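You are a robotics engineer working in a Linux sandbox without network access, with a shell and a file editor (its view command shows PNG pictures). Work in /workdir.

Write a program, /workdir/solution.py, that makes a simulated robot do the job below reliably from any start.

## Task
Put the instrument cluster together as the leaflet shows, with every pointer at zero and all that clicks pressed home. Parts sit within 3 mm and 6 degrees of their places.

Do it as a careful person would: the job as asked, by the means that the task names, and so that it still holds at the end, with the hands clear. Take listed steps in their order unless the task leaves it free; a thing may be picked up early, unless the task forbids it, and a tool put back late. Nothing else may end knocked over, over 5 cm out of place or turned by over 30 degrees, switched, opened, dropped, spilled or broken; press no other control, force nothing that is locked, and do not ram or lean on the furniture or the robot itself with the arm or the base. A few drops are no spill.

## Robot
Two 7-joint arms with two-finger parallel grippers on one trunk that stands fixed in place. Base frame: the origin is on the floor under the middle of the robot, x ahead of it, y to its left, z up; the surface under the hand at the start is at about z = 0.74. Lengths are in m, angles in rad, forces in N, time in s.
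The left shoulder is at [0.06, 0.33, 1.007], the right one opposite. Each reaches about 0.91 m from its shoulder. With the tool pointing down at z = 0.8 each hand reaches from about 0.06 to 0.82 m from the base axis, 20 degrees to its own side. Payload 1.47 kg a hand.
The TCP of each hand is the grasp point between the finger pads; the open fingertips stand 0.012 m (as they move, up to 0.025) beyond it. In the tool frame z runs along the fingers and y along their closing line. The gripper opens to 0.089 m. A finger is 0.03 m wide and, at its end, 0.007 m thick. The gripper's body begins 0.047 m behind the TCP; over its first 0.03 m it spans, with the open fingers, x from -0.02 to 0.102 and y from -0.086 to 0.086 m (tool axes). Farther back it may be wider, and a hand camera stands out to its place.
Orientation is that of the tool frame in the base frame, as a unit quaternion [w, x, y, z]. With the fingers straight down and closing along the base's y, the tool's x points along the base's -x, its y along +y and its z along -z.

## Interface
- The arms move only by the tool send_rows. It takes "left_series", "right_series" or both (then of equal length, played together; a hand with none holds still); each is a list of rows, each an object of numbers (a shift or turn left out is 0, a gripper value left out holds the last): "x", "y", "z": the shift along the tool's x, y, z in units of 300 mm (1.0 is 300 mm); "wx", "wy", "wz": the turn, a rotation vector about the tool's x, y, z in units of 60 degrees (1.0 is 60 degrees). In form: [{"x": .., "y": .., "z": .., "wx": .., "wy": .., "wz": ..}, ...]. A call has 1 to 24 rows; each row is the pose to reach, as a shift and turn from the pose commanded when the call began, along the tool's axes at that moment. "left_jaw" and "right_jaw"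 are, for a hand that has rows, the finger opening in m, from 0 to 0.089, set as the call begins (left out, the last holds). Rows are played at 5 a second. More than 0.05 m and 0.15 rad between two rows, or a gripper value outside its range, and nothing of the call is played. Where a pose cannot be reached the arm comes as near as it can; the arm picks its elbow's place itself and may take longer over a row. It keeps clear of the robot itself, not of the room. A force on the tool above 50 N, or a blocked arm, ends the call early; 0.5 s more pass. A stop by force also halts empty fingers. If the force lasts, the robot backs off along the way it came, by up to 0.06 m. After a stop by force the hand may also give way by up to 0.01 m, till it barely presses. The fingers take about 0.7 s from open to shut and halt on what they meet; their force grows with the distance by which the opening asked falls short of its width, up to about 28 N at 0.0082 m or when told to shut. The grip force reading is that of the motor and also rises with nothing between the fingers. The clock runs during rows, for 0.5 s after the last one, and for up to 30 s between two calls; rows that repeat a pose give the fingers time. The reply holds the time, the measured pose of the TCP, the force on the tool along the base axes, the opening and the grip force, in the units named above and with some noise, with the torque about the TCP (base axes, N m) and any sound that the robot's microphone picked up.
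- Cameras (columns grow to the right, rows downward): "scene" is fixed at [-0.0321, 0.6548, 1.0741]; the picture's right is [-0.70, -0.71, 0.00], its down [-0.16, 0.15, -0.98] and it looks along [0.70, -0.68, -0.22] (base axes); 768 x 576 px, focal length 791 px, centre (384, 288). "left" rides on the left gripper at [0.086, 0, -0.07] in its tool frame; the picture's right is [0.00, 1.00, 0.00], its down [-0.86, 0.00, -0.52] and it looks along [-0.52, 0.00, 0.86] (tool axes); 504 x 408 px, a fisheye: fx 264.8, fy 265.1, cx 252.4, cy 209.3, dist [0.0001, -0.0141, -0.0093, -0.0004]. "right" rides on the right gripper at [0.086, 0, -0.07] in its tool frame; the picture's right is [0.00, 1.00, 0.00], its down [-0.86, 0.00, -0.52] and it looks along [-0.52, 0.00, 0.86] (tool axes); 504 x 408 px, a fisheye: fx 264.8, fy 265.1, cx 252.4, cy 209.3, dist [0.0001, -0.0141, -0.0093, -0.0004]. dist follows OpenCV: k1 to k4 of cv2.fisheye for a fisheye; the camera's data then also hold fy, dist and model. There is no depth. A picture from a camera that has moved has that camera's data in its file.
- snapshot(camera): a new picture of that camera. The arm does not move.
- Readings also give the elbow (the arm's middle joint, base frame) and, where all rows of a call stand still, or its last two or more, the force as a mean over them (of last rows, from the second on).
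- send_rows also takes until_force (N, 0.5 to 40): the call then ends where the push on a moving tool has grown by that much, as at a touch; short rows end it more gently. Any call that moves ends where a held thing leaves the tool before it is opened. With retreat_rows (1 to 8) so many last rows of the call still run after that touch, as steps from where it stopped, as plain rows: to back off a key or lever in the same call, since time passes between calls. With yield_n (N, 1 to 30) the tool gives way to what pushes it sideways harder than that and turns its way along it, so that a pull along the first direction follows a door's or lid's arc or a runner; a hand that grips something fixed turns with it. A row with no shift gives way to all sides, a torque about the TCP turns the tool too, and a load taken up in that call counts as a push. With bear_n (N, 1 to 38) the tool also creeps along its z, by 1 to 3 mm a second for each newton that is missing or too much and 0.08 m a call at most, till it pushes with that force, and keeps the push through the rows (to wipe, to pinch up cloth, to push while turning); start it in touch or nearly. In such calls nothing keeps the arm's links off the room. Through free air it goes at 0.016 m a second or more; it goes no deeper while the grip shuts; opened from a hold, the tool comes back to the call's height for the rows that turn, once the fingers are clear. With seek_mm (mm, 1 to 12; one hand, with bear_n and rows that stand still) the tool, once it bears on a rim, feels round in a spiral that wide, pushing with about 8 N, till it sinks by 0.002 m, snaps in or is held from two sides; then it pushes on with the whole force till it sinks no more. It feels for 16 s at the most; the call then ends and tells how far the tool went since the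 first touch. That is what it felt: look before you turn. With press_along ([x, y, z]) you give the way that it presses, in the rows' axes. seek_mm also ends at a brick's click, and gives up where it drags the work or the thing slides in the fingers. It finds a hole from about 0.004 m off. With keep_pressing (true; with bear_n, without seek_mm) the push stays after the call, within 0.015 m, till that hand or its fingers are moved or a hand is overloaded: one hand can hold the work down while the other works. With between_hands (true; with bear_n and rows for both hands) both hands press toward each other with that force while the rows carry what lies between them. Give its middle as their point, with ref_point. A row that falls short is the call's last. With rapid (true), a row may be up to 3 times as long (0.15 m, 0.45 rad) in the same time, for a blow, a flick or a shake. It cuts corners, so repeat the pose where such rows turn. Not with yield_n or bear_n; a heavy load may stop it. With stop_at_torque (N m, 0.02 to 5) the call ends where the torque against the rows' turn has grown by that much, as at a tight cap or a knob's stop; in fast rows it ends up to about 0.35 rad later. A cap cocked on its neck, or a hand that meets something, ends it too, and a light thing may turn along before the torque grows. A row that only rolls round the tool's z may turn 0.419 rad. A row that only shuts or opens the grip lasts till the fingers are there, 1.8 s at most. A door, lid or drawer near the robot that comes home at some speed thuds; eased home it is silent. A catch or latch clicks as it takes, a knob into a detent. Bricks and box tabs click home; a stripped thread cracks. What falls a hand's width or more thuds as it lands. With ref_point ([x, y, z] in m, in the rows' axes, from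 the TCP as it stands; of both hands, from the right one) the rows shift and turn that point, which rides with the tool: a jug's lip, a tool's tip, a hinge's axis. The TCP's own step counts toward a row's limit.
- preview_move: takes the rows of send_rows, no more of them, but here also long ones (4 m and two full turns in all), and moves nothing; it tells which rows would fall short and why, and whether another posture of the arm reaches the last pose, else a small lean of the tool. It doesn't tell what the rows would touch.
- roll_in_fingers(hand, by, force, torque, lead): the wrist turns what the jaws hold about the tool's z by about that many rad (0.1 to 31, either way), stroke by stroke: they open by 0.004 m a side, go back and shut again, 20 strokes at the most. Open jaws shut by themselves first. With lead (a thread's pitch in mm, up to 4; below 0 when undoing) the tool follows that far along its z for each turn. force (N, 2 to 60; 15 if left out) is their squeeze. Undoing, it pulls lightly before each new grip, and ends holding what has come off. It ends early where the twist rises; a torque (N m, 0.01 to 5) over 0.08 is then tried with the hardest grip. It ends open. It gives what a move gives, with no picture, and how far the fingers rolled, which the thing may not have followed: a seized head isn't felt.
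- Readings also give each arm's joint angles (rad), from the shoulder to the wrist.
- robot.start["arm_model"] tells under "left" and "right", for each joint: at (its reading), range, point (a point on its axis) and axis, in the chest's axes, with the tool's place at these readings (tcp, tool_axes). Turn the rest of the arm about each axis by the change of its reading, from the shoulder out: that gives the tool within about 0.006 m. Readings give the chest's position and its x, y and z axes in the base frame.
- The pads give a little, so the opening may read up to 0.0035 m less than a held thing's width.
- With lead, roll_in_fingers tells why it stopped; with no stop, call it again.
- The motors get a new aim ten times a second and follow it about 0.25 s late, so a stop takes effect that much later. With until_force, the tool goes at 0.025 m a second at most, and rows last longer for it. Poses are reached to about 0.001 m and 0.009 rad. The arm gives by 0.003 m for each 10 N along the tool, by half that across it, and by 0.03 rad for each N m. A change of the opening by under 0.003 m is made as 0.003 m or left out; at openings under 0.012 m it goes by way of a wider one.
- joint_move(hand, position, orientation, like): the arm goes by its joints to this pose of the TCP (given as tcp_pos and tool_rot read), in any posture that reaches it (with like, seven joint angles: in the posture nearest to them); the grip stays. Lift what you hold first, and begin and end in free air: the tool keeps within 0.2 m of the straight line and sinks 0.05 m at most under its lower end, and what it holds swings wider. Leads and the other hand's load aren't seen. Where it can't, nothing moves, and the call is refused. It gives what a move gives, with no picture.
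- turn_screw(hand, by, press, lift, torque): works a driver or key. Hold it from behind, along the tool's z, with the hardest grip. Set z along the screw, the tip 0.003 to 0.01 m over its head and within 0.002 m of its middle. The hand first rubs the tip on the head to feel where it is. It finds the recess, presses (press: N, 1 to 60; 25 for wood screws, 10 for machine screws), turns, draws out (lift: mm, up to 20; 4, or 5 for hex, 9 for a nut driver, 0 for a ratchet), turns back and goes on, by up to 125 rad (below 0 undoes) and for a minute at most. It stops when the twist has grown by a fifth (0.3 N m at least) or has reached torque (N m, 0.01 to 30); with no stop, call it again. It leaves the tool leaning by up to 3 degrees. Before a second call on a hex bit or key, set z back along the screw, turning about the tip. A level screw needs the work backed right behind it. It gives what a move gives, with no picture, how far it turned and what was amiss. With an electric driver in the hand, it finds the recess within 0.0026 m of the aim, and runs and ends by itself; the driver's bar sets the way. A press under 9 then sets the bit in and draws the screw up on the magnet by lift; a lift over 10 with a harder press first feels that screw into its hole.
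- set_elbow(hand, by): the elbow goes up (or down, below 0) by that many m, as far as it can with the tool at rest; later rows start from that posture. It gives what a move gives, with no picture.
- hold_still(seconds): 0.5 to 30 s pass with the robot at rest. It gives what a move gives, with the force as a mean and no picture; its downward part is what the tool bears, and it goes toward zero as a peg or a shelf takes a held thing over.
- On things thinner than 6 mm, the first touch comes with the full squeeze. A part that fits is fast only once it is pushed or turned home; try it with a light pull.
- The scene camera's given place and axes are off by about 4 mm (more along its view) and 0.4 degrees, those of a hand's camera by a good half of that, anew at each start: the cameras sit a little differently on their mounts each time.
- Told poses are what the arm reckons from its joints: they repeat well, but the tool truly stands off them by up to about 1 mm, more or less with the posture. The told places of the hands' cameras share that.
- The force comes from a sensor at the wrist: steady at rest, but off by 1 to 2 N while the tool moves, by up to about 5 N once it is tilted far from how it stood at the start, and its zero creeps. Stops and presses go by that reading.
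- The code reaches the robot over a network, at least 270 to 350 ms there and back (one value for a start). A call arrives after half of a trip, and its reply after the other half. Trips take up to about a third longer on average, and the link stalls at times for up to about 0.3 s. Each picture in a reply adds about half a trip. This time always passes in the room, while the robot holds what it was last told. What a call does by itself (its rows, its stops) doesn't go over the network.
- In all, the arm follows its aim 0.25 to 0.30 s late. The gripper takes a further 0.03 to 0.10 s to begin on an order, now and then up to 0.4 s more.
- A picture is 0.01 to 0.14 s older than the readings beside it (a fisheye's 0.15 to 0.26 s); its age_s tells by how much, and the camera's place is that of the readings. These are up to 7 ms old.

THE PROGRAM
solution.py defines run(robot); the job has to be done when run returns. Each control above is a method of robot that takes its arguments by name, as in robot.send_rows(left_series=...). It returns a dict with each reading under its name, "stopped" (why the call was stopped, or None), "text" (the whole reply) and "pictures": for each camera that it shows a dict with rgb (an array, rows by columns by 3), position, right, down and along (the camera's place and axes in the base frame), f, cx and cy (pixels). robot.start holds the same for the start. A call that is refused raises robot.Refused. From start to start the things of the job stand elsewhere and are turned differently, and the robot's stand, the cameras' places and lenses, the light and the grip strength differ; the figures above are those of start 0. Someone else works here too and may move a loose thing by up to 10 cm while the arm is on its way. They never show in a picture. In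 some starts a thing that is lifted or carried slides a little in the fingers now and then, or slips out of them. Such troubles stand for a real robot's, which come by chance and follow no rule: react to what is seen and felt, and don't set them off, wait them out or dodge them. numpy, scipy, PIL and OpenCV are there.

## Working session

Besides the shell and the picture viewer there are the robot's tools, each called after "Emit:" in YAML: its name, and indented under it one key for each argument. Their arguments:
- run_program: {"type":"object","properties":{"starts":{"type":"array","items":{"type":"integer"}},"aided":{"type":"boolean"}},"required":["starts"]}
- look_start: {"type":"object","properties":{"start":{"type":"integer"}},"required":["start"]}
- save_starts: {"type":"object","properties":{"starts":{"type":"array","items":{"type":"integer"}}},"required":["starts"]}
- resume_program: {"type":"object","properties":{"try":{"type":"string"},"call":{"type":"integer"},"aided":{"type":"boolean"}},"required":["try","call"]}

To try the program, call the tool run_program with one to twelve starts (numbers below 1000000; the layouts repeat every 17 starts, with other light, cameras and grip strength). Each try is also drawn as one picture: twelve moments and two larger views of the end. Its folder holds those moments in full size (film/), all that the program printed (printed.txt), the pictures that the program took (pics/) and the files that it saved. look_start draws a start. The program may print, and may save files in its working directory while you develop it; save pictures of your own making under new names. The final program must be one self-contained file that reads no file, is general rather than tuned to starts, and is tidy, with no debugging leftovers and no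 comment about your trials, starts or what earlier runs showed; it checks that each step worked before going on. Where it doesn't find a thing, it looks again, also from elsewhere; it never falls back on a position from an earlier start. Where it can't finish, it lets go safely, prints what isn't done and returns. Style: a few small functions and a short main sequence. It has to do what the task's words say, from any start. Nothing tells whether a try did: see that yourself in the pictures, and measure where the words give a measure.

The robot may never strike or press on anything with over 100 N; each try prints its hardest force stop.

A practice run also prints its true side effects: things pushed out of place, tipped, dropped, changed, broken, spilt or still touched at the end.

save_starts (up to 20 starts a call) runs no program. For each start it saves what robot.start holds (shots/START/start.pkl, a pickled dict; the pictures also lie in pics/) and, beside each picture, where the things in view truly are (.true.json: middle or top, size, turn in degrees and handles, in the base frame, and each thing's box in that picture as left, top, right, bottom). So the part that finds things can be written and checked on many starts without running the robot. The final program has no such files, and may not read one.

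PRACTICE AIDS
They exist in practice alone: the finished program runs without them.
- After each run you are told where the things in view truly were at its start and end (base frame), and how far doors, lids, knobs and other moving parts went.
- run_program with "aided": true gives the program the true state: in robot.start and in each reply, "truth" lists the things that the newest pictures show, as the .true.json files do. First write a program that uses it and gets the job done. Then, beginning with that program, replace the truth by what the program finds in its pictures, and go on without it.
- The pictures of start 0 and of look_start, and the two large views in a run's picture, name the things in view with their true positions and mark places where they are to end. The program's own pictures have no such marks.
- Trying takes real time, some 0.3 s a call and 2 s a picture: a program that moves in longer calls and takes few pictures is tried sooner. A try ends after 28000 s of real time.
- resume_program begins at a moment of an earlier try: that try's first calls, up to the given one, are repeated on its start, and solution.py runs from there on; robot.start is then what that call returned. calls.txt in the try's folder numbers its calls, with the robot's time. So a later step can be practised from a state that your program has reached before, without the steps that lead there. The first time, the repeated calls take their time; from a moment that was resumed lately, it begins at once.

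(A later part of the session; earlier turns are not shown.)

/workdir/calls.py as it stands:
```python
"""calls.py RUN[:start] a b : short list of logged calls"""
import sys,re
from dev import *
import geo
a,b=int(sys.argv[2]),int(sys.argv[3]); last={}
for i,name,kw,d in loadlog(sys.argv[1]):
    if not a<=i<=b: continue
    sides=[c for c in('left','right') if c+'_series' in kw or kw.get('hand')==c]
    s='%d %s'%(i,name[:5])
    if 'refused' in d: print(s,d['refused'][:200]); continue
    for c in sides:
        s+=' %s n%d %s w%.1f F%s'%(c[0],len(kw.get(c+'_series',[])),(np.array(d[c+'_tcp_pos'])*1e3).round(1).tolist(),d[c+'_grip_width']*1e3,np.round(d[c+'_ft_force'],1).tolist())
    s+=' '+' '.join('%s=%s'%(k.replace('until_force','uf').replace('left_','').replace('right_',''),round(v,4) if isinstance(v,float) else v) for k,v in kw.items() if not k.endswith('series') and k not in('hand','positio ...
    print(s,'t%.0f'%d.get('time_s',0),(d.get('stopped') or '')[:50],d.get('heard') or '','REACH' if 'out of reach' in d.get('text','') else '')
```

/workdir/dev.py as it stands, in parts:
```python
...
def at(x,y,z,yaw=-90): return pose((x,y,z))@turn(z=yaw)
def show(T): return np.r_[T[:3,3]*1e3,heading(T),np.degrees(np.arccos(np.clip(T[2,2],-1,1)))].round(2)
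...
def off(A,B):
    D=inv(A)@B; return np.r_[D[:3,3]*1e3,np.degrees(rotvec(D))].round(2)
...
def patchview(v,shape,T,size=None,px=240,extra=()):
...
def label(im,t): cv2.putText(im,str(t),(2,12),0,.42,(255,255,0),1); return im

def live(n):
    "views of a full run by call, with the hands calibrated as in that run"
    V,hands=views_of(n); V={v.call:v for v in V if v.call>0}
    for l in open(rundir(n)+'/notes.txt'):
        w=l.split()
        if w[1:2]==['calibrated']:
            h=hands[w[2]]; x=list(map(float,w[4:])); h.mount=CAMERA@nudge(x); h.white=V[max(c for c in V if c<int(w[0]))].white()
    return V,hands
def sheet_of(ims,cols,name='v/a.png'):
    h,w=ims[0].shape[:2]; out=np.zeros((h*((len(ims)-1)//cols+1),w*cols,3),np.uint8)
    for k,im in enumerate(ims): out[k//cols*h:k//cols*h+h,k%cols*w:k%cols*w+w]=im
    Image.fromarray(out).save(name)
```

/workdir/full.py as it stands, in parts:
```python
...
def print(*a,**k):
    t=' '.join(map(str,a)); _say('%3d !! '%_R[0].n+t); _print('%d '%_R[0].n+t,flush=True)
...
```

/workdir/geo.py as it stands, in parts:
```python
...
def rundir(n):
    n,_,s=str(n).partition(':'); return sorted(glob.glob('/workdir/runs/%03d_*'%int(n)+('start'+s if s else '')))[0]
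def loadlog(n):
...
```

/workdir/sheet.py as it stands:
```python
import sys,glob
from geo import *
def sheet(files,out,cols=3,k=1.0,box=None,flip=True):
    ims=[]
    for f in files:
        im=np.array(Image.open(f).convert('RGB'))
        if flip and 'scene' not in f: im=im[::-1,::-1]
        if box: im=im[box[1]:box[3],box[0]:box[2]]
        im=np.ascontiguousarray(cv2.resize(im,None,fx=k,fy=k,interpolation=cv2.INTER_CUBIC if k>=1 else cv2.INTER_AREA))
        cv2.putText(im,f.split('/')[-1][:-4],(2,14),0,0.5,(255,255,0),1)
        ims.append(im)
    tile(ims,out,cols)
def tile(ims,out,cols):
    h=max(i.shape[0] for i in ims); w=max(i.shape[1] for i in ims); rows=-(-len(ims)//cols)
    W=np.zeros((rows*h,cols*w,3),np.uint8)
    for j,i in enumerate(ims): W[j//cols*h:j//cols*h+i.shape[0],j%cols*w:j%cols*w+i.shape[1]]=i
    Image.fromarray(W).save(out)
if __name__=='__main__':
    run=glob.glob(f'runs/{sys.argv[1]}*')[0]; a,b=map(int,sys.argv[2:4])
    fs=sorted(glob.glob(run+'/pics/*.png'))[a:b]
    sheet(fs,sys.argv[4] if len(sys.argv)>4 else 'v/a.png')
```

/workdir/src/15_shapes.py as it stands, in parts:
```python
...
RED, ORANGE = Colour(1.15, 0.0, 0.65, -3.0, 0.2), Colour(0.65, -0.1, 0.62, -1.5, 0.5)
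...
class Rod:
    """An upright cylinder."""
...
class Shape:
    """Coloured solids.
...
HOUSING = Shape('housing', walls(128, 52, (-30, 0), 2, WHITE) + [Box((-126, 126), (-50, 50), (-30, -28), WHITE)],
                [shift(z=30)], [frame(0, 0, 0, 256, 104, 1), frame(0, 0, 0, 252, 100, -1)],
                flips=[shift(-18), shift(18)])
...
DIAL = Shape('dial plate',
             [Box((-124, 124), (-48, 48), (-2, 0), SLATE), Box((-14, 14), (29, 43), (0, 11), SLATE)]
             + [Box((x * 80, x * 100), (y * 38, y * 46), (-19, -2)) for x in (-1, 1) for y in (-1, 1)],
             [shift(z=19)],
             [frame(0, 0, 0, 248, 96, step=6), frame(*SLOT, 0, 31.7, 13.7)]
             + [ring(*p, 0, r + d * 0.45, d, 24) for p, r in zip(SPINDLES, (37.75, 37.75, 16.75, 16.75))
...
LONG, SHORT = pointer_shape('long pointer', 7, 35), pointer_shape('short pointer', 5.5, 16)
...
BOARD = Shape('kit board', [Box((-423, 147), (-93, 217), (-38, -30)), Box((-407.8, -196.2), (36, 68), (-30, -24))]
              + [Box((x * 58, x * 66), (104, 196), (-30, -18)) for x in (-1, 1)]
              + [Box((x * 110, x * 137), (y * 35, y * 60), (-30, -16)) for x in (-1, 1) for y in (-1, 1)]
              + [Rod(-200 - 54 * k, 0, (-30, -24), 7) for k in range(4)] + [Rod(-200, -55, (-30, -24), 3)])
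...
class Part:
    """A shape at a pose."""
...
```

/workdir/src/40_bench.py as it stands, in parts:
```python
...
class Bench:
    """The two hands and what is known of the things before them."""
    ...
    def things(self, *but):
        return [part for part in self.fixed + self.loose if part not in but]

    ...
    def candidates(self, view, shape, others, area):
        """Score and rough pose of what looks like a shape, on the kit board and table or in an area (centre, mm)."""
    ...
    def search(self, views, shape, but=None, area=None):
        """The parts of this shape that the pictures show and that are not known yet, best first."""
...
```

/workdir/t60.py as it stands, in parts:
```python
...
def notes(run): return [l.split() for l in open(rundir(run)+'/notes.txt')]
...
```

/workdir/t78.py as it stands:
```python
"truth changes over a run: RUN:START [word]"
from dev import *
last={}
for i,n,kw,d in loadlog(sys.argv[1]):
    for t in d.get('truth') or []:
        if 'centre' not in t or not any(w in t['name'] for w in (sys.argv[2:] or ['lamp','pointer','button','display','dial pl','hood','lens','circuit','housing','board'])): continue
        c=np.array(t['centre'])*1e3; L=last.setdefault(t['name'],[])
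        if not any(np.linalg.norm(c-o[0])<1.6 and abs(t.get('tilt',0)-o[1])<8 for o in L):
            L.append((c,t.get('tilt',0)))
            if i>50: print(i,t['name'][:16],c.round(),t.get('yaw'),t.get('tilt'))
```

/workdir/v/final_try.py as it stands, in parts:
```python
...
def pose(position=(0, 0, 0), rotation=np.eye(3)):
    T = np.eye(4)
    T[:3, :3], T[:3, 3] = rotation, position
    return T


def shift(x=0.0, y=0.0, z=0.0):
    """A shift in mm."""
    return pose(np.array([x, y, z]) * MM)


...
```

```bash
cd /workdir && grep -v ' plan \| found ' runs/036_start0/notes.txt | cut -c1-110 | head -120; echo; python3 t78.py 36:0 pointer | head -60
```

```text
== camera check (call 0, cpu 1)
 11 calibrated left 0.99 1.1 1.2 -5.7 0 0 0.3
 20 calibrated right 0.96 0.6 -0.8 -0.3 -0.2 0 -0.1
== short (call 50, cpu 98)
 56 inspect short pointer 0.81 503.1 282.3 762.4 134.8 0
 58 still short pointer 0.72 1.1 -0.1 -0.1 0 0 1.6
 58 hole short pointer -0.27 502.4 283.1 764 135.7 0
 65 rows left 0.00 494.8 291.6 875.2 136 179.8
 77 inspect short pointer 0.44 458.8 294.8 757.6 15.7 90
 77 again short pointer 0.45 458.1 292 757.8 -154.1 0
 77 lying short pointer 0.00 458.1 291.9 758.3 -155.1 0
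 95 inspect short pointer 0.48 458.6 291.9 757.3 -145.6 0
 95 again short pointer 0.51 458.7 292 757.5 174.5 0
 99 still short pointer 0.67 -1.4 0.4 0 0 0 5.3
 99 hole short pointer -0.24 459.9 291.6 758.2 -179.1 0
106 hole short pointer -0.10 459.7 292.5 856.1 -179 0
106 HELD short pointer 0.00 459.7 292.5 856.1 -179 0
== long (call 111, cpu 111)
117 inspect long pointer 0.87 503.2 228.3 764.4 134.6 0
119 still long pointer 0.77 0.2 0.3 0 0 0 0.2
119 hole long pointer -0.06 502.9 228.2 764.3 134.8 0
126 rows left 0.00 493.6 237.2 874.8 134.8 179.9
138 inspect long pointer 0.25 459.7 283.4 760.2 53.6 90
138  ERR 0.00 0 0 0 0 180 0
138 !! long: the long pointer is no longer there
== long (call 142, cpu 119)
178 inspect long pointer 0.86 503.6 120.2 763.1 135.1 0
180 still long pointer 0.80 1.4 0.3 -0.1 0 0 0.2
180 hole long pointer -0.16 502.4 121 763.8 135.3 0
197 inspect long pointer 0.17 464.7 224.8 755.8 -13.9 90
197 again long pointer 0.77 478 218.7 755.5 -0.7 0
197 lying long pointer 0.00 478 219.4 758.2 -3.6 0
215 inspect long pointer 0.75 478 218.7 755.9 0.2 0
217 still long pointer 0.69 0.6 0.3 0 0 0 -2.8
217 hole long pointer -0.31 478.7 219 758.3 -0.9 0
222 snag long pointer 20.30 -0.2 0 0.6 0 0 0.1
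227 inspect long pointer 0.76 478.2 218.7 757 0.9 0
229 still long pointer 0.68 0.8 0.9 0 0 0 -2.7
229 hole long pointer -0.39 478.9 219.8 758.2 -1.4 0
234 snag long pointer 21.30 -0.3 -0.3 0.5 0 0.2 0
239 inspect long pointer 0.73 478.3 219.9 755.5 -0.6 0
243 still long pointer 0.59 -0.1 -1.3 0 0 0 0.6
243 hole long pointer 0.13 478.5 218.3 758.2 2.4 0
248 snag long pointer 21.30 -0.3 0 -0.6 0.1 -0.1 0.1
253 inspect long pointer 0.75 480 218.2 756.6 3.2 0
257 still long pointer 0.74 -0.4 0 0 0 0 0.4
257 hole long pointer -0.08 479.5 218.2 758.1 4.1 0
270 inspect long pointer 0.58 443.9 193.2 753.7 10.1 0
270 again long pointer 0.76 445.3 188.5 753.6 14.9 86.6
274 still long pointer 0.70 0.1 0 -0.4 0 -2 0
274 hole long pointer 0.67 445.3 189.2 754.3 12.2 84
280 inspect long pointer 0.75 443 198.4 753.8 15.1 97.4
282 still long pointer 0.60 0 0 0 0 -1.2 0
282 hole long pointer 0.47 442.7 198.7 754.8 16 97.8
299 inspect long pointer 0.86 446.7 200 758.7 -30.7 7.6
301 still long pointer 0.73 1 0.3 0 0 0 -0.6
301 hole long pointer 1.59 447.6 199.7 758.2 -31 7.5
305 inspect long pointer 0.88 445.9 198.8 747.2 -30.2 172.6
307 still long pointer 0.79 0.1 -0.3 0 0 0 0.6
307 hole long pointer 2.03 446.2 199 747.5 -30.9 172.6
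324 inspect long pointer 0.26 459.3 238.4 759 -9.1 93.2
324 again long pointer 0.84 480.4 291.8 757.5 -39.4 0
330 top  -2.52 500.5 247.7 782.2 -75 180
332 shove long pointer 24.00 500.5 247.7 780.5 -75 180
338 inspect long pointer 0.11 472.4 314.5 757.7 -38.8 0
338 again long pointer 0.89 479 293.8 758.7 -40.3 0
344 top  -2.44 499.1 249.6 780.7 -75 180
346 shove long pointer 24.00 499.1 249.6 779.1 -75 180
352 inspect long pointer 0.08 471.2 315.5 755.5 -43 0
352 again long pointer 0.90 477.4 297 757.6 -41.8 0
358 top  -2.20 487.8 254.4 775.3 -90 180
360 shove long pointer 24.00 487.8 254.4 773.9 -90 180
366 inspect long pointer 0.20 479.6 320.8 754.7 -51.6 0
366 again long pointer 0.87 494.3 307.9 756.7 -83.1 0
370 still long pointer 0.79 -0.2 0.6 0 0 0 0.1
370 hole long pointer 1.90 494.8 308 757.8 -82.7 0
374 inspect long pointer 0.91 494.6 307.8 748.5 -83.2 180
376 still long pointer 0.82 0.6 -0.2 0 0 0 -0.2
376 hole long pointer 1.81 494.9 307.3 748.4 -83 180
391 inspect long pointer 0.89 468.8 205.9 747.7 -125.6 180
393 still long pointer 0.79 0.6 0.1 0 0 0 -0.7
393 hole long pointer 2.33 468.4 205.4 748 -124.8 180
400 rows left 0.00 461.4 195.4 874.9 -124.8 179.7
412 inspect long pointer 0.13 463.6 231.9 752 119.8 90
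412 again long pointer 0.80 438.4 259.6 754.4 179.6 90.5
416 still long pointer 0.62 0.6 0 -0.2 0 -0.2 0
416 hole long pointer 0.13 438.1 259.4 755.2 179.4 90.6
427  ERR 0.00 0 0 0 0 180 0
427 !! long: the long pointer could not be stood up
431 !! Not done: long, button
431 !! cpu 265

62 short orange poi [501. 285. 760.] -95.0 8
63 short orange poi [501. 286. 779.] -95.0 7
64 short orange poi [501. 286. 852.] -95.0 6
66 short orange poi [463. 288. 856.] 94.0 50
67 short orange poi [460. 289. 860.] 19.0 71
68 short orange poi [460. 289. 797.] 19.0 71
69 short orange poi [461. 289. 758.] 19.0 71
70 short orange poi [457. 291. 757.] 8.0 90
103 short orange poi [456. 292. 759.] 2.0 90
104 short orange poi [456. 292. 779.] 2.0 90
105 short orange poi [456. 292. 856.] 2.0 90
107 short orange poi [447. 154. 857.] -3.0 90
108 short orange poi [447. 151. 799.] -3.0 90
109 short orange poi [447. 153. 757.] -3.0 90
123 long orange poin [493. 236. 760.] -87.0 6
124 long orange poin [493. 236. 780.] -87.0 6
125 long orange poin [493. 236. 851.] -87.0 6
127 long orange poin [470. 267. 860.] 110.0 58
128 long orange poin [462. 279. 866.] 16.0 71
129 long orange poin [461. 279. 808.] 16.0 71
130 long orange poin [462. 279. 768.] 16.0 71
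131 long orange poin [466. 284. 767.] -15.0 90
132 long orange poin [471. 282. 766.] -16.0 90
185 long orange poin [495. 129. 780.] -90.0 0
186 long orange poin [494. 129. 851.] -90.0 0
187 long orange poin [466. 226. 867.] -162.0 70
188 long orange poin [465. 227. 807.] -162.0 70
189 long orange poin [466. 227. 768.] -162.0 70
190 long orange poin [471. 220. 767.] 180.0 90
191 long orange poin [490. 218. 753.] 179.0 90
247 long orange poin [491. 218. 756.] -180.0 89
248 long orange poin [492. 218. 753.] -178.0 90
262 long orange poin [488. 222. 773.] -160.0 88
263 long orange poin [456. 197. 792.] -168.0 88
264 long orange poin [456. 196. 755.] -167.0 89
265 long orange poin [456. 196. 753.] -166.0 90
287 long orange poin [456. 196. 772.] -166.0 90
288 long orange poin [456. 196. 853.] -166.0 90
289 long orange poin [458. 194. 847.] -170.0 160
290 long orange poin [459. 195. 793.] -170.0 160
291 long orange poin [459. 194. 754.] -170.0 160
292 long orange poin [457. 193. 753.] -166.0 180
312 long orange poin [457. 193. 773.] -166.0 180
313 long orange poin [457. 194. 852.] -166.0 180
314 long orange poin [461. 245. 867.] 171.0 110
315 long orange poin [461. 243. 808.] 171.0 111
316 long orange poin [460. 244. 768.] 171.0 111
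316 long orange poin [485. 278. 753.] 165.0 89
317 long orange poin [465. 253. 766.] -168.0 87
317 long orange poin [488. 278. 753.] 166.0 90
318 long orange poin [467. 253. 766.] -169.0 90
318 long orange poin [489. 284. 753.] -176.0 180
345 long orange poin [487. 288. 753.] -177.0 180
355 long orange poin [470. 253. 764.] -169.0 92
356 long orange poin [427. 256. 752.] 1.0 90
359 long orange poin [496. 295. 753.] 142.0 180
381 long orange poin [496. 295. 773.] 141.0 178
382 long orange poin [496. 295. 851.] 141.0 178
383 long orange poin [462. 194. 851.] 100.0 178
384 long orange poin [461. 195. 794.] 100.0 179
```

```bash
cd /workdir && cat > t97.py <<'E'
from dev import *
V,hands=live('36:0')
print(sorted(V))
ims=[]
for P,calls in (((.458,.292,.754),[c for c in V if 72<=c<=99]),((.478,.219,.755),[c for c in V if 192<=c<=217])):
    for c in calls:
        im=patchview(V[c],Shape('x',[Rod(0,0,(0,.01),.01,RED)]),pose(P),size=30 if P[1]<.25 else 18,px=300)
        ims.append(label(im,c))
sheet_of(ims,4)
E
python3 t97.py
```

```text
[6, 8, 11, 17, 20, 24, 28, 34, 38, 42, 46, 50, 54, 56, 58, 75, 77, 81, 85, 89, 93, 95, 99, 106, 115, 117, 119, 136, 138, 146, 150, 156, 160, 164, 168, 172, 176, 178, 180, 195, 197, 201, 205, 209, 213, 215, 217, 225, 227, 229, 237, 239, 243, 251, 253, 257, 268, 270, 274, 278, 280, 282, 297, 299, 301, 303, 305, 307, 322, 324, 336, 338, 350, 352, 364, 366, 370, 372, 374, 376, 389, 391, 393, 410, 412, 416]
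```

View /workdir/v/a.png

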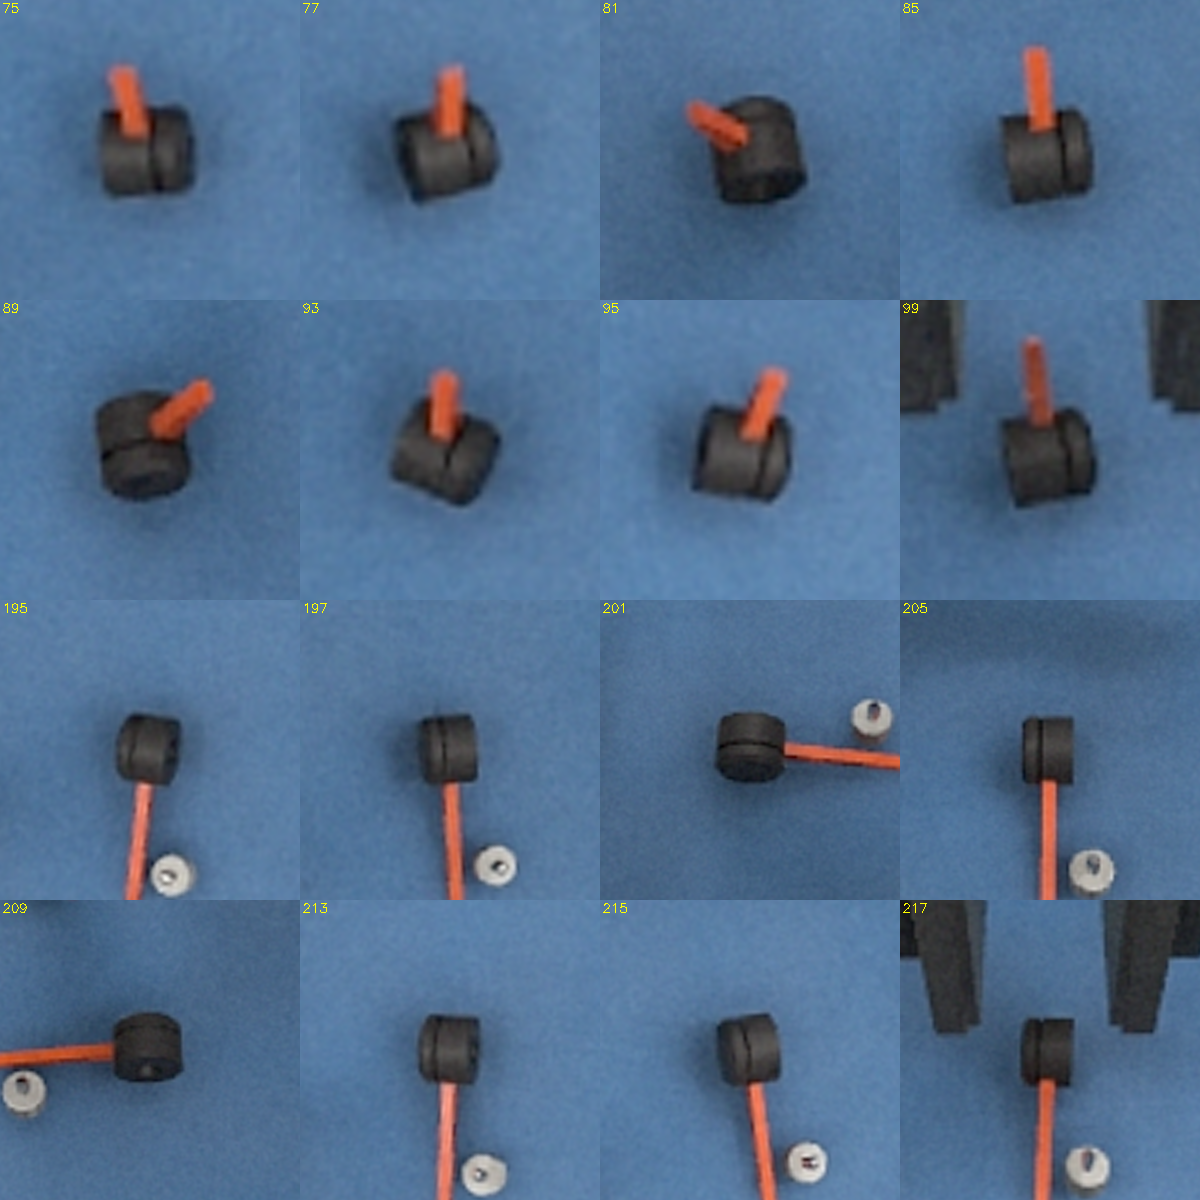

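```bash
cd /workdir && ls runs | grep -E '^03[3-6]' | tr '\n' ' '; echo; R=$(ls -d runs/034_* | head -1); grep -n '^==' $R/notes.txt; sed -n 1,30p t96.py; grep -v ' plan \| found ' runs/036_start79/notes.txt | cut -c1-100 | sed -n 4,80p;  python3 t78.py 36:79 pointer button | awk '$5+0<775 || $6+0<775' | head -70
```

```text
033_start50 033_start55 033_start58 033_start60 033_start61 033_start62 033_start65 033_start68 033_start70 033_start71 033_start76 033_start86 034_start103 034_start38 034_start56 034_start63 034_start64 034_start66 034_start67 034_start74 034_start77 034_start82 034_start85 034_start93 035_start102 035_start110 035_start120 035_start72 035_start73 035_start75 035_start78 035_start79 035_start87 035_start88 035_start91 035_start94 036_start0 036_start79 
1:== camera check (call 0, cpu 1)
31:== circuit board (call 50, cpu 114)
43:== display (call 89, cpu 116)
57:== lamp (call 138, cpu 121)
76:== lamp (call 206, cpu 125)
95:== lamp (call 274, cpu 129)
118:== lamp (call 360, cpu 136)
142:== dial plate (call 437, cpu 140)
154:== pointer (call 477, cpu 142)
168:== pointer (call 514, cpu 143)
181:== pointer (call 550, cpu 145)
194:== pointer (call 586, cpu 146)
208:== hood (call 630, cpu 148)
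220:== lens (call 670, cpu 150)
240:== catches of the lens (call 721, cpu 151)
242:== button (call 734, cpu 152)
from raw import *
def contrast(view,shape,T,foot):
    C,radius=inv(view.camera)@T,shape.solids[0].r/MM; z=shape.hull[:,2].min()/MM*foot
    red=view.tint[...,0]+view.tint[...,2]
    m,r=(np.median(sample(red,view.project(apply(C,ring(0,0,z,r)[None,:,:3])))) for r in (0.8,0.78*radius))
    return r-m
SH={'long':LONG,'short':SHORT,'button':BUTTON}
if __name__=='__main__':
  D={k:[] for k in SH}
  for d in sorted(glob.glob('runs/03[134]_*')):
    run='%d:%s'%(int(d[5:8]),d.split('start')[1]); V,hands=live(run); last=None
    for l in open(d+'/notes.txt'):
        w=l.replace(' pointer','').split()
        if len(w)>3 and w[2] in SH:
            if w[1]=='inspect': last=pose(np.array(list(map(float,w[4:7])))*MM)@turn(z=float(w[7]))
            if w[1]=='still':
                v=V[int(w[0])]; T,q=match([v],SH[w[2]],last,(1,1,.2,FIXED,FIXED,2)); D[w[2]].append(contrast(v,SH[w[2]],T,False))
  for k,v in D.items(): print(k,len(v),np.percentile(v,[0,5,50,95,100]))
  R=Raw('35:72',at(.553,.02,.778)); R.B.fixed=[]; ims=[]
  for n,P in ((696,(.5445,.1874)),(854,(.5546,.1863))):
    v=R.view(n,18); p=R.B.search([v],SHORT,area=([*P,.748],40))[0]; print(show(p.pose),contrast(v,SHORT,p.pose,False)); ims.append(patchview(v,SHORT,p.pose@shift(z=100),16,400))
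  v=R.view(1024,18); ims.append(patchview(v,SHORT,pose((.494,.249,.76)),16,400))
  sheet_of(ims,3)
== short (call 50, cpu 101)
 56 inspect short pointer 0.81 503.7 381.7 762.4 134.8 0
 58 still short pointer 0.74 0.4 -0.2 0 0 0 -0.4
 58 hole short pointer -0.04 503.6 382.1 764.4 134.3 0
 75 inspect short pointer 0.18 450.7 272.9 750.8 138.1 90
 75 again short pointer 0.74 441.1 275 755.8 161.5 0
 75 lying short pointer 0.00 441.3 275.5 759 159.5 0
 93 inspect short pointer 0.71 441.8 277.2 756.8 173.9 0
 93 again short pointer 0.71 441.8 277.3 756.9 174.8 0
 95 still short pointer 0.44 0.6 0.8 0 0 0 2.2
 95 hole short pointer 0.13 440.9 275.6 758.8 174.8 0
102 hole short pointer 0.36 440.7 275.4 856 175 0
102 HELD short pointer 0.00 440.7 275.4 856 175 0
== long (call 106, cpu 112)
112 inspect long pointer 0.85 503.4 327.8 763.3 134.2 0
114 still long pointer 0.80 0.7 -0.1 -0.1 0 0 0.9
114 hole long pointer -0.08 502.9 328.3 764.2 134.5 0
121 rows left 0.00 493.8 336.8 874.6 134.5 179.9
133 inspect long pointer 0.13 480 478.2 748.5 -58.9 90
133 again long pointer 0.73 493.9 478.4 750 -0.1 0
133 lying long pointer 0.00 493.9 478.2 750.9 0.9 0
151 inspect long pointer 0.73 493.6 478.4 749 -1.8 0
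153 still long pointer 0.70 1.1 -0.2 0 0 0 2
153 hole long pointer -0.11 494.8 478.6 750.8 -2.2 0
158 snag long pointer 21.10 -0.2 0 0 0.1 -0.1 0.2
163 inspect long pointer 0.75 493.5 478.6 749.3 -3.9 0
167 still long pointer 0.62 -0.5 -1 0 0 0 5.4
167 hole long pointer -0.14 493 477.7 750.8 0.3 0
172 snag long pointer 21.10 0.1 0.9 0.1 -0.1 -0.1 -0.3
177 inspect long pointer 0.73 494.8 478.3 748 0.6 0
181 still long pointer 0.52 0.4 -1.9 0 0 0 3.6
181 hole long pointer -0.15 495.1 475.9 750.8 7.6 0
186 snag long pointer 21.10 -0.3 0 0.5 -0.1 -0.1 0.1
191 inspect long pointer 0.73 495.6 475.5 749.3 9.2 0
195 still long pointer 0.69 0 -0.1 0 0 0 0.1
195 hole long pointer 0.06 495.6 475.6 750.7 9.3 0
200 snag long pointer 21.10 0 -0.4 -0.1 0.3 0 0.1
205 inspect long pointer 0.77 495.6 476.2 748 8.6 0
207 still long pointer 0.72 0.4 0.4 0 0 0 -1.7
207 hole long pointer 0.03 496.1 475.9 750.7 9.8 0
212 snag long pointer 21.10 0.3 0 0.2 -0.1 -0.1 0
217 inspect long pointer 0.70 495.9 475.4 749.5 10.7 0
217 again long pointer 0.70 495.9 475.4 749.5 10.8 0
221 still long pointer 0.62 0.2 -1 0 0 0 0.9
221 hole long pointer -0.04 496.4 474.2 750.8 13 0
226 snag long pointer 21.10 1.1 0.3 0.4 -0.2 0 0.1
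233 inspect long pointer 0.72 498.6 474.6 749 12.9 0
237 still long pointer 0.67 -1.4 -0.9 0 0 0 -0.1
237 hole long pointer -0.03 497.3 472.8 750.8 15.2 0
242 snag long pointer 21.60 -0.3 0.3 0 0.2 0.3 0
251 inspect long pointer 0.73 499.5 473.2 748.6 15.5 0
255 still long pointer 0.70 0 -0.3 0 0 0 1.9
255 hole long pointer 0.05 499.4 473.1 750.7 17.5 0
270 inspect long pointer 0.45 449.3 288.8 756.3 9.6 0
270 again long pointer 0.77 451.6 283.8 754.5 25.4 87.9
272 still long pointer 0.73 -0.5 0 0 0 0.5 0
272 hole long pointer -0.01 451.2 283.6 754.9 26 88.2
278 inspect long pointer 0.81 447.5 292.7 754.6 26.9 91.3
280 still long pointer 0.59 -0.1 0 0 0 0.3 0
280 hole long pointer 0.05 447.2 292.8 755.6 26.6 91.6
287 rows left 0.00 440.5 304 874.5 116.6 178.5
299 inspect long pointer 0.65 481.3 487.5 749.4 -121.8 1.6
299 again long pointer 0.86 481.2 487.6 750.6 -127 0
301 still long pointer 0.84 -1.2 -0.3 -0.1 0 0 -0.1
301 hole long pointer 0.01 481.7 488.8 750.6 -127.2 0
308 hole long pointer -0.12 481.4 489 855.6 -127.2 0.1
308 HELD long pointer 0.00 481.4 489 855.6 -127.2 0.1
== button (call 313, cpu 165)
319 inspect button 0.87 734.2 225.7 753.4 0 0
321 still button 0.89 0.1 0.3 0 0 0 0
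321 hole button -0.08 734.3 226 753.7 0 0
338 inspect button 0.91 459.3 479.1 745.2 19.9 90
338 lying button 0.00 459.4 479 746.1 10 90
354 inspect button 0.85 459.5 479 745.8 26.7 90
356 still button 0.84 0 0.1 0.1 0.7 0 0
356 hole button 0.07 459.5 479.1 746.1 29 90
363 rows left 0.00 459.3 487.3 875.2 90.6 180
63 short orange poi [500. 384. 780.] -90.0 2
64 short orange poi [501. 385. 850.] -90.0 2
65 short orange poi [450. 277. 859.] -158.0 70
66 short orange poi [450. 277. 797.] -158.0 70
67 short orange poi [450. 278. 781.] -158.0 70
68 short orange poi [437. 276. 752.] -14.0 89
99 short orange poi [437. 276. 754.] -3.0 91
100 short orange poi [437. 275. 774.] -3.0 91
101 short orange poi [437. 276. 850.] -3.0 91
103 short orange poi [446. 252. 792.] -27.0 91
104 short orange poi [446. 252. 752.] -27.0 91
119 long orange poin [494. 336. 779.] -90.0 0
120 long orange poin [493. 337. 850.] -90.0 0
122 long orange poin [482. 439. 860.] 104.0 53
123 long orange poin [475. 473. 866.] 20.0 70
124 long orange poin [476. 473. 798.] 20.0 70
125 long orange poin [475. 473. 760.] 19.0 70
126 long orange poin [480. 479. 759.] -1.0 90
127 long orange poin [505. 478. 745.] 178.0 90
185 long orange poin [507. 478. 745.] -171.0 91
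225 long orange poin [509. 477. 746.] -168.0 90
259 long orange poin [510. 482. 745.] -145.0 87
260 long orange poin [510. 482. 766.] -145.0 87
261 long orange poin [511. 482. 851.] -145.0 88
262 long orange poin [460. 295. 851.] -156.0 87
263 long orange poin [460. 292. 792.] -156.0 88
264 long orange poin [460. 294. 753.] -156.0 88
285 long orange poin [459. 293. 773.] -154.0 90
286 long orange poin [459. 293. 850.] -153.0 90
288 long orange poin [475. 465. 849.] 16.0 23
289 long orange poin [476. 474. 849.] 13.0 20
290 long orange poin [477. 473. 786.] 13.0 20
291 long orange poin [477. 474. 746.] 13.0 20
292 long orange poin [473. 478. 745.] 8.0 0
306 long orange poin [472. 478. 765.] 8.0 0
307 long orange poin [473. 478. 851.] 8.0 0
309 long orange poin [459. 287. 851.] -158.0 0
310 long orange poin [460. 287. 793.] -158.0 0
311 long orange poin [460. 288. 753.] -158.0 0
326 red trip button [733. 225. 767.] 169.0 1
327 red trip button [734. 226. 850.] 169.0 1
328 red trip button [460. 473. 855.] 61.0 70
329 red trip button [460. 472. 784.] 61.0 70
330 red trip button [461. 472. 747.] 61.0 70
331 red trip button [459. 472. 745.] 0.0 90
361 red trip button [459. 471. 766.] 1.0 89
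362 red trip button [459. 471. 853.] 1.0 89
364 red trip button [454. 476. 850.] -114.0 38
365 red trip button [460. 474. 853.] -121.0 19
366 red trip button [460. 473. 786.] -121.0 19
367 red trip button [460. 473. 748.] -121.0 19
368 red trip button [458. 477. 746.] -119.0 0
384 red trip button [458. 477. 766.] -120.0 0
385 red trip button [458. 477. 850.] -120.0 0
387 red trip button [595. 184. 849.] 166.0 0
388 red trip button [595. 181. 793.] 166.0 0
389 red trip button [595. 183. 755.] 166.0 0
```

```bash
cd /workdir && cat > t98.py <<'E'
from dev import *
import time
def bench_of(run,H):
    V,hands=live(run); B=Bench.__new__(Bench); B.fixed=[Part(HOUSING,H),Part(BOARD,H)]; B.loose=[]; B.phantoms=[]; B.snags=[]; B.level=.748
    for h in hands.values(): h.level=.748
    B.left,B.right=B.hands=hands['left'],hands['right']
    return V,B
def housing_of(run):
    for i,n,kw,d in loadlog(run):
        for t in d.get('truth') or []:
            if 'housing' in t['name']: return at(*t['centre'][:2],.778,t['yaw'])
if __name__=='__main__':
    V,B=bench_of('36:0',housing_of('36:0'))
    W=[V[c] for c in V if 146<=c<=176]
    for sh in (LONG,SHORT):
        print(sh.name,[show(p.pose) for p in B.search(W,sh)])
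    for run in ('34:103','34:38','34:56'):
        H=housing_of(run); V,B=bench_of(run,H); c0=[int(l.split()[3].strip(',')) for l in open(rundir(run)+'/notes.txt') if l.startswith('== hood')][0]
        W=[V[c] for c in V if c>c0][:2]; B.fixed.append(Part(DIAL,H@shift(z=-1.3)))
        for sh in (LONG,SHORT):
            print(run,sh.name,[off(H,p.pose) for p in B.search(W,sh,area=((H@shift(z=0))[:3,3],150))], sorted([round(s,2) for v in W for s,_ in B.candidates(v,sh,B.things(),(H[:3,3],150))])[::-1][:5])
    Image.fromarray(W[0].rgb.astype(np.uint8)[::-1,::-1]).resize((1008,816)).save('v/a.png')
E
OMP_NUM_THREADS=1 python3 t98.py
```

```text
long pointer [array([502.96, 120.17, 764.36, 134.49,   0.  ])]
short pointer [array([503.07, 173.55, 764.2 , 131.72,   0.  ]), array([501.42, 120.68, 764.21, 130.15,   0.  ]), array([463.62, 284.29, 757.99, -16.87,   0.  ]), array([449.05, 153.15, 757.89, 138.67,   0.  ])]
34:103 long pointer [] [0.29, 0.29, 0.27, 0.27, 0.27]
34:103 short pointer [array([28.41, -4.13, 10.03,  0.  ,  0.  ,  8.64])] [0.33, 0.32, 0.32, 0.32, 0.32]
34:38 long pointer [] [0.29, 0.28, 0.26, 0.26, 0.25]
34:38 short pointer [array([ -46.5 ,    4.46,   10.03,   -0.  ,    0.  , -136.28]), array([-64.57, -11.28,   9.98,   0.  ,  -0.  ,  37.7 ])] [0.33, np.float64(0.33), 0.32, 0.32, 0.32]Traceback (most recent call last):
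  File "/workdir/t98.py", line 18, in <module>
    H=housing_of(run); V,B=bench_of(run,H); c0=[int(l.split()[3].strip(',')) for l in open(rundir(run)+'/notes.txt') if l.startswith('== hood')][0]
                                               ~~~~~~~~~~~~~~~~~~~~~~~~~~~~~~~~~~~~~~~~~~~~~~~~~~~~~~~~~~~~~~~~~~~~~~~~~~~~~~~~~~~~~~~~~~~~~~~~~^^^
IndexError: list index out of range
```

View /workdir/v/a.png

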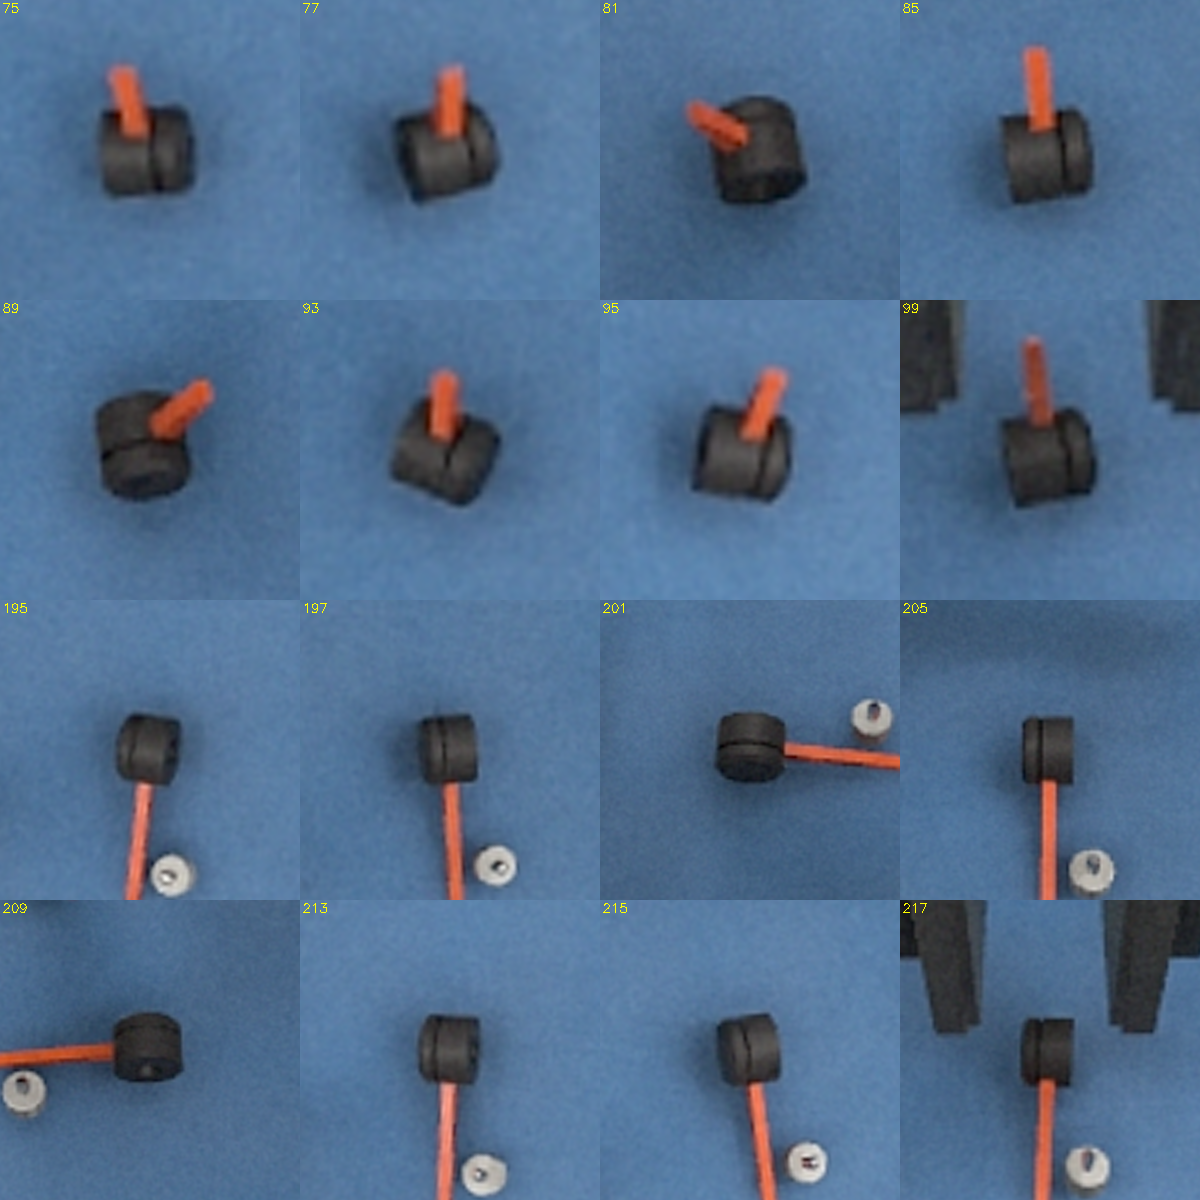

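```bash
cd /workdir && grep -H 'slipped' runs/0[23]*/printed.txt | cut -c1-120; ls -d runs/0[23]* | wc -l
```

```text
runs/028_start4/printed.txt:191 display: the display slipped
runs/029_start35/printed.txt:126 display: the display slipped
runs/031_start51/printed.txt:182 lamp: the lamp slipped
runs/031_start59/printed.txt:334 lamp: the lamp slipped
runs/033_start68/printed.txt:328 lamp: the lamp slipped
runs/034_start66/printed.txt:155 lamp: the lamp slipped
runs/035_start72/printed.txt:pointer: the short pointer slipped
runs/035_start72/printed.txt:left hand: the short pointer slipped
runs/035_start91/printed.txt:pointer: the short pointer slipped
126
```

```bash
cd /workdir && for a in "28:4 191" "29:35 126" "31:51 182" "31:59 334" "33:68 328" "34:66 155"; do set -- $a; echo "== $1"; python3 calls.py $1 $(($2-7)) $2 | cut -c1-110; done; cat runs/035_start91/printed.txt runs/035_start72/printed.txt | head -30; cat t91.py | head -20
```

```text
== 28:4
184 send_ r n2 [524.1, 20.7, 800.6] w36.0 F[0.1, -0.2, 0.1] uf=4 t324   
185 send_ r n2 [524.0, 19.8, 798.5] w36.0 F[-0.1, -0.1, 0.2] uf=4 t325   
186 send_ r n6 [524.2, 20.0, 796.4] w36.0 F[-0.2, -0.4, 0.3] uf=2.0 t327 stopped in row 3 (right hand): the fo
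187 send_ r n2 [523.4, 20.1, 800.9] w36.0 F[0.0, -0.1, -0.1] uf=4 t328   
188 send_ r n3 [522.9, 20.4, 798.3] w36.0 F[0.2, -0.2, 0.2] uf=4 t329   
189 send_ r n6 [523.4, 20.4, 796.4] w36.0 F[0.2, -0.2, 0.4] uf=2.0 t331 stopped in row 3 (right hand): the for
190 send_ r n2 [523.0, 22.0, 800.9] w36.0 F[-0.2, -0.2, 0.1] uf=4 t332   
191 send_ r n3 [522.7, 21.0, 797.7] w35.6 F[-0.2, -0.1, 0.0] uf=4 t334   
== 29:35
119 send_ r n3 [533.4, 170.5, 883.3] w41.1 F[-1.9, 0.4, 1.0] uf=4 t223   
120 send_ r n5 [532.9, 174.5, 876.5] w41.1 F[-1.9, 0.3, 0.8] uf=3 t225   
121 send_ r n2 [533.2, 174.2, 876.9] w34.1 F[-1.7, -0.2, 1.9] jaw=0.0 t227   
122 send_ l n2 [533.3, 205.9, 849.2] w42.9 F[-0.7, 0.0, -2.3] jaw=0.0431 t228   
123 send_ l n5 [532.9, 258.1, 879.3] w42.9 F[0.0, -0.7, -0.5]  t230   
124 joint l n0 [392.5, 500.2, 944.7] w42.9 F[0.3, -0.6, -0.2]  t233   
125 send_ l n2 [394.3, 499.4, 944.5] w42.9 F[0.3, -0.5, -0.3]  t234   
126 joint r n0 [474.4, 23.8, 874.4] w0.0 F[0.0, 0.2, 0.4]  t240 stopped (right hand): the held thing left the 
== 31:51
175 send_ l n3 [739.0, 201.0, 780.9] w25.2 F[-0.1, 0.0, -0.2] uf=4 t333   
176 send_ l n8 [739.4, 201.0, 766.8] w25.2 F[-0.1, 0.0, -0.2] uf=4 t335   
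177 send_ l n2 [739.5, 200.9, 767.2] w18.7 F[-0.3, 0.0, 0.1] jaw=0.0 t337   
178 send_ l n3 [739.2, 200.9, 786.8] w18.7 F[-0.2, -0.2, -0.5]  t338   
179 send_ l n3 [739.2, 201.0, 874.7] w18.7 F[-0.3, 0.0, -0.1]  t341   
180 joint l n0 [460.4, 83.5, 874.4] w18.7 F[0.0, -0.1, -0.3]  t344   
181 send_ l n4 [460.4, 83.5, 815.3] w18.7 F[-0.2, 0.1, -0.2]  t346   
182 send_ l n19 [461.2, 83.3, 775.3] w14.0 F[-0.1, 0.3, 0.2] uf=2 t351 stopped in row 16 (left hand): the forc
== 31:59
327 snaps camera=right t0   
328 send_ r n5 [464.5, 295.9, 793.9] w20.8 F[0.4, 0.5, -0.3] uf=4 t605   
329 send_ r n3 [465.5, 295.0, 790.6] w20.8 F[0.0, -0.2, -0.3] uf=4 t607   
330 send_ r n9 [474.6, 293.6, 779.9] w20.8 F[0.0, 0.4, 0.2] uf=4 t610   
331 send_ r n2 [474.5, 293.6, 779.6] w14.4 F[0.1, 0.4, 0.0] jaw=0.0 t611   
332 send_ r n3 [473.9, 293.7, 799.0] w14.4 F[-0.1, 0.2, -0.4]  t613   
333 send_ r n2 [474.5, 293.5, 874.9] w14.4 F[0.0, 0.3, 0.0]  t615   
334 joint r n0 [521.0, 228.3, 854.4] w0.0 F[0.1, -0.1, 0.5]  t618 stopped (right hand): the held thing left th
== 33:68
321 snaps camera=left t0   
322 send_ l n5 [739.6, 153.6, 784.6] w26.2 F[-0.6, -0.2, 0.1] uf=4 t619   
323 send_ l n2 [740.0, 153.6, 782.0] w26.2 F[-0.9, -0.6, 0.2] uf=4 t620   
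324 send_ l n9 [739.4, 154.7, 768.5] w26.2 F[-0.6, -0.5, 0.1] uf=4 t623   
325 send_ l n2 [739.5, 154.7, 768.6] w19.8 F[-0.6, -0.5, 0.3] jaw=0.0 t624   
326 send_ l n3 [739.5, 153.9, 788.2] w19.8 F[-0.8, -0.6, -0.2]  t626   
327 send_ l n3 [739.2, 155.4, 873.5] w19.8 F[-0.4, -0.6, -0.7]  t628   
328 joint l n0 [440.2, 163.7, 874.7] w14.1 F[-0.6, -0.5, 0.1]  t632   
== 34:66
148 snaps camera=left t0   
149 send_ l n5 [388.4, 364.9, 783.9] w25.9 F[0.2, -0.1, 0.4] uf=4 t295   
150 send_ l n2 [387.8, 363.5, 781.9] w25.9 F[0.1, 0.3, 0.4] uf=4 t296   
151 send_ l n9 [388.9, 365.0, 766.9] w25.9 F[0.1, 0.3, 0.5] uf=4 t299   
152 send_ l n2 [388.9, 365.0, 767.0] w19.6 F[0.2, 0.3, 0.3] jaw=0.0 t300   
153 send_ l n3 [388.6, 364.9, 787.5] w19.6 F[0.0, 0.2, 0.2]  t302   
154 send_ l n3 [389.0, 364.8, 874.8] w19.6 F[0.2, 0.4, 0.3]  t307   
155 joint l n0 [598.9, 291.0, 875.1] w11.9 F[-0.1, 0.4, 0.2]  t309   
pointer: the short pointer slipped
All parts are fitted.
pointer: the short pointer slipped
pointer: the short pointer did not go in
pointer: the short pointer did not go in
left hand: the short pointer slipped
pointer: the short pointer did not click
pointer: the short pointer did not click
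Not done: pointer, hood, lens, catches of the lens, button
"camera height/place of the pictures of a raw run"
from raw import *
d=rundir(sys.argv[1]); F=sorted(glob.glob(d+'/pics/*.json'),key=lambda f:int(os.path.basename(f).split('_')[0]))
snaps=[l.split()[:2] for l in open(d+'/calls.txt') if 'snapshot' in l]; F=[f for f in F if not os.path.basename(f).startswith('000')]
print(len(F),len(snaps))
for f,(c,t) in zip(F,snaps):
    if int(sys.argv[2])<=int(c)<=int(sys.argv[3]):
        v=rawview(f.replace('.json','.png'),FakeHand('left')); print(c,t,os.path.basename(f)[:-5],(v.tool[:3,3]*1e3).round(1),round(heading(v.tool@DOWN)),round(180-tilt(v.tool)))
```

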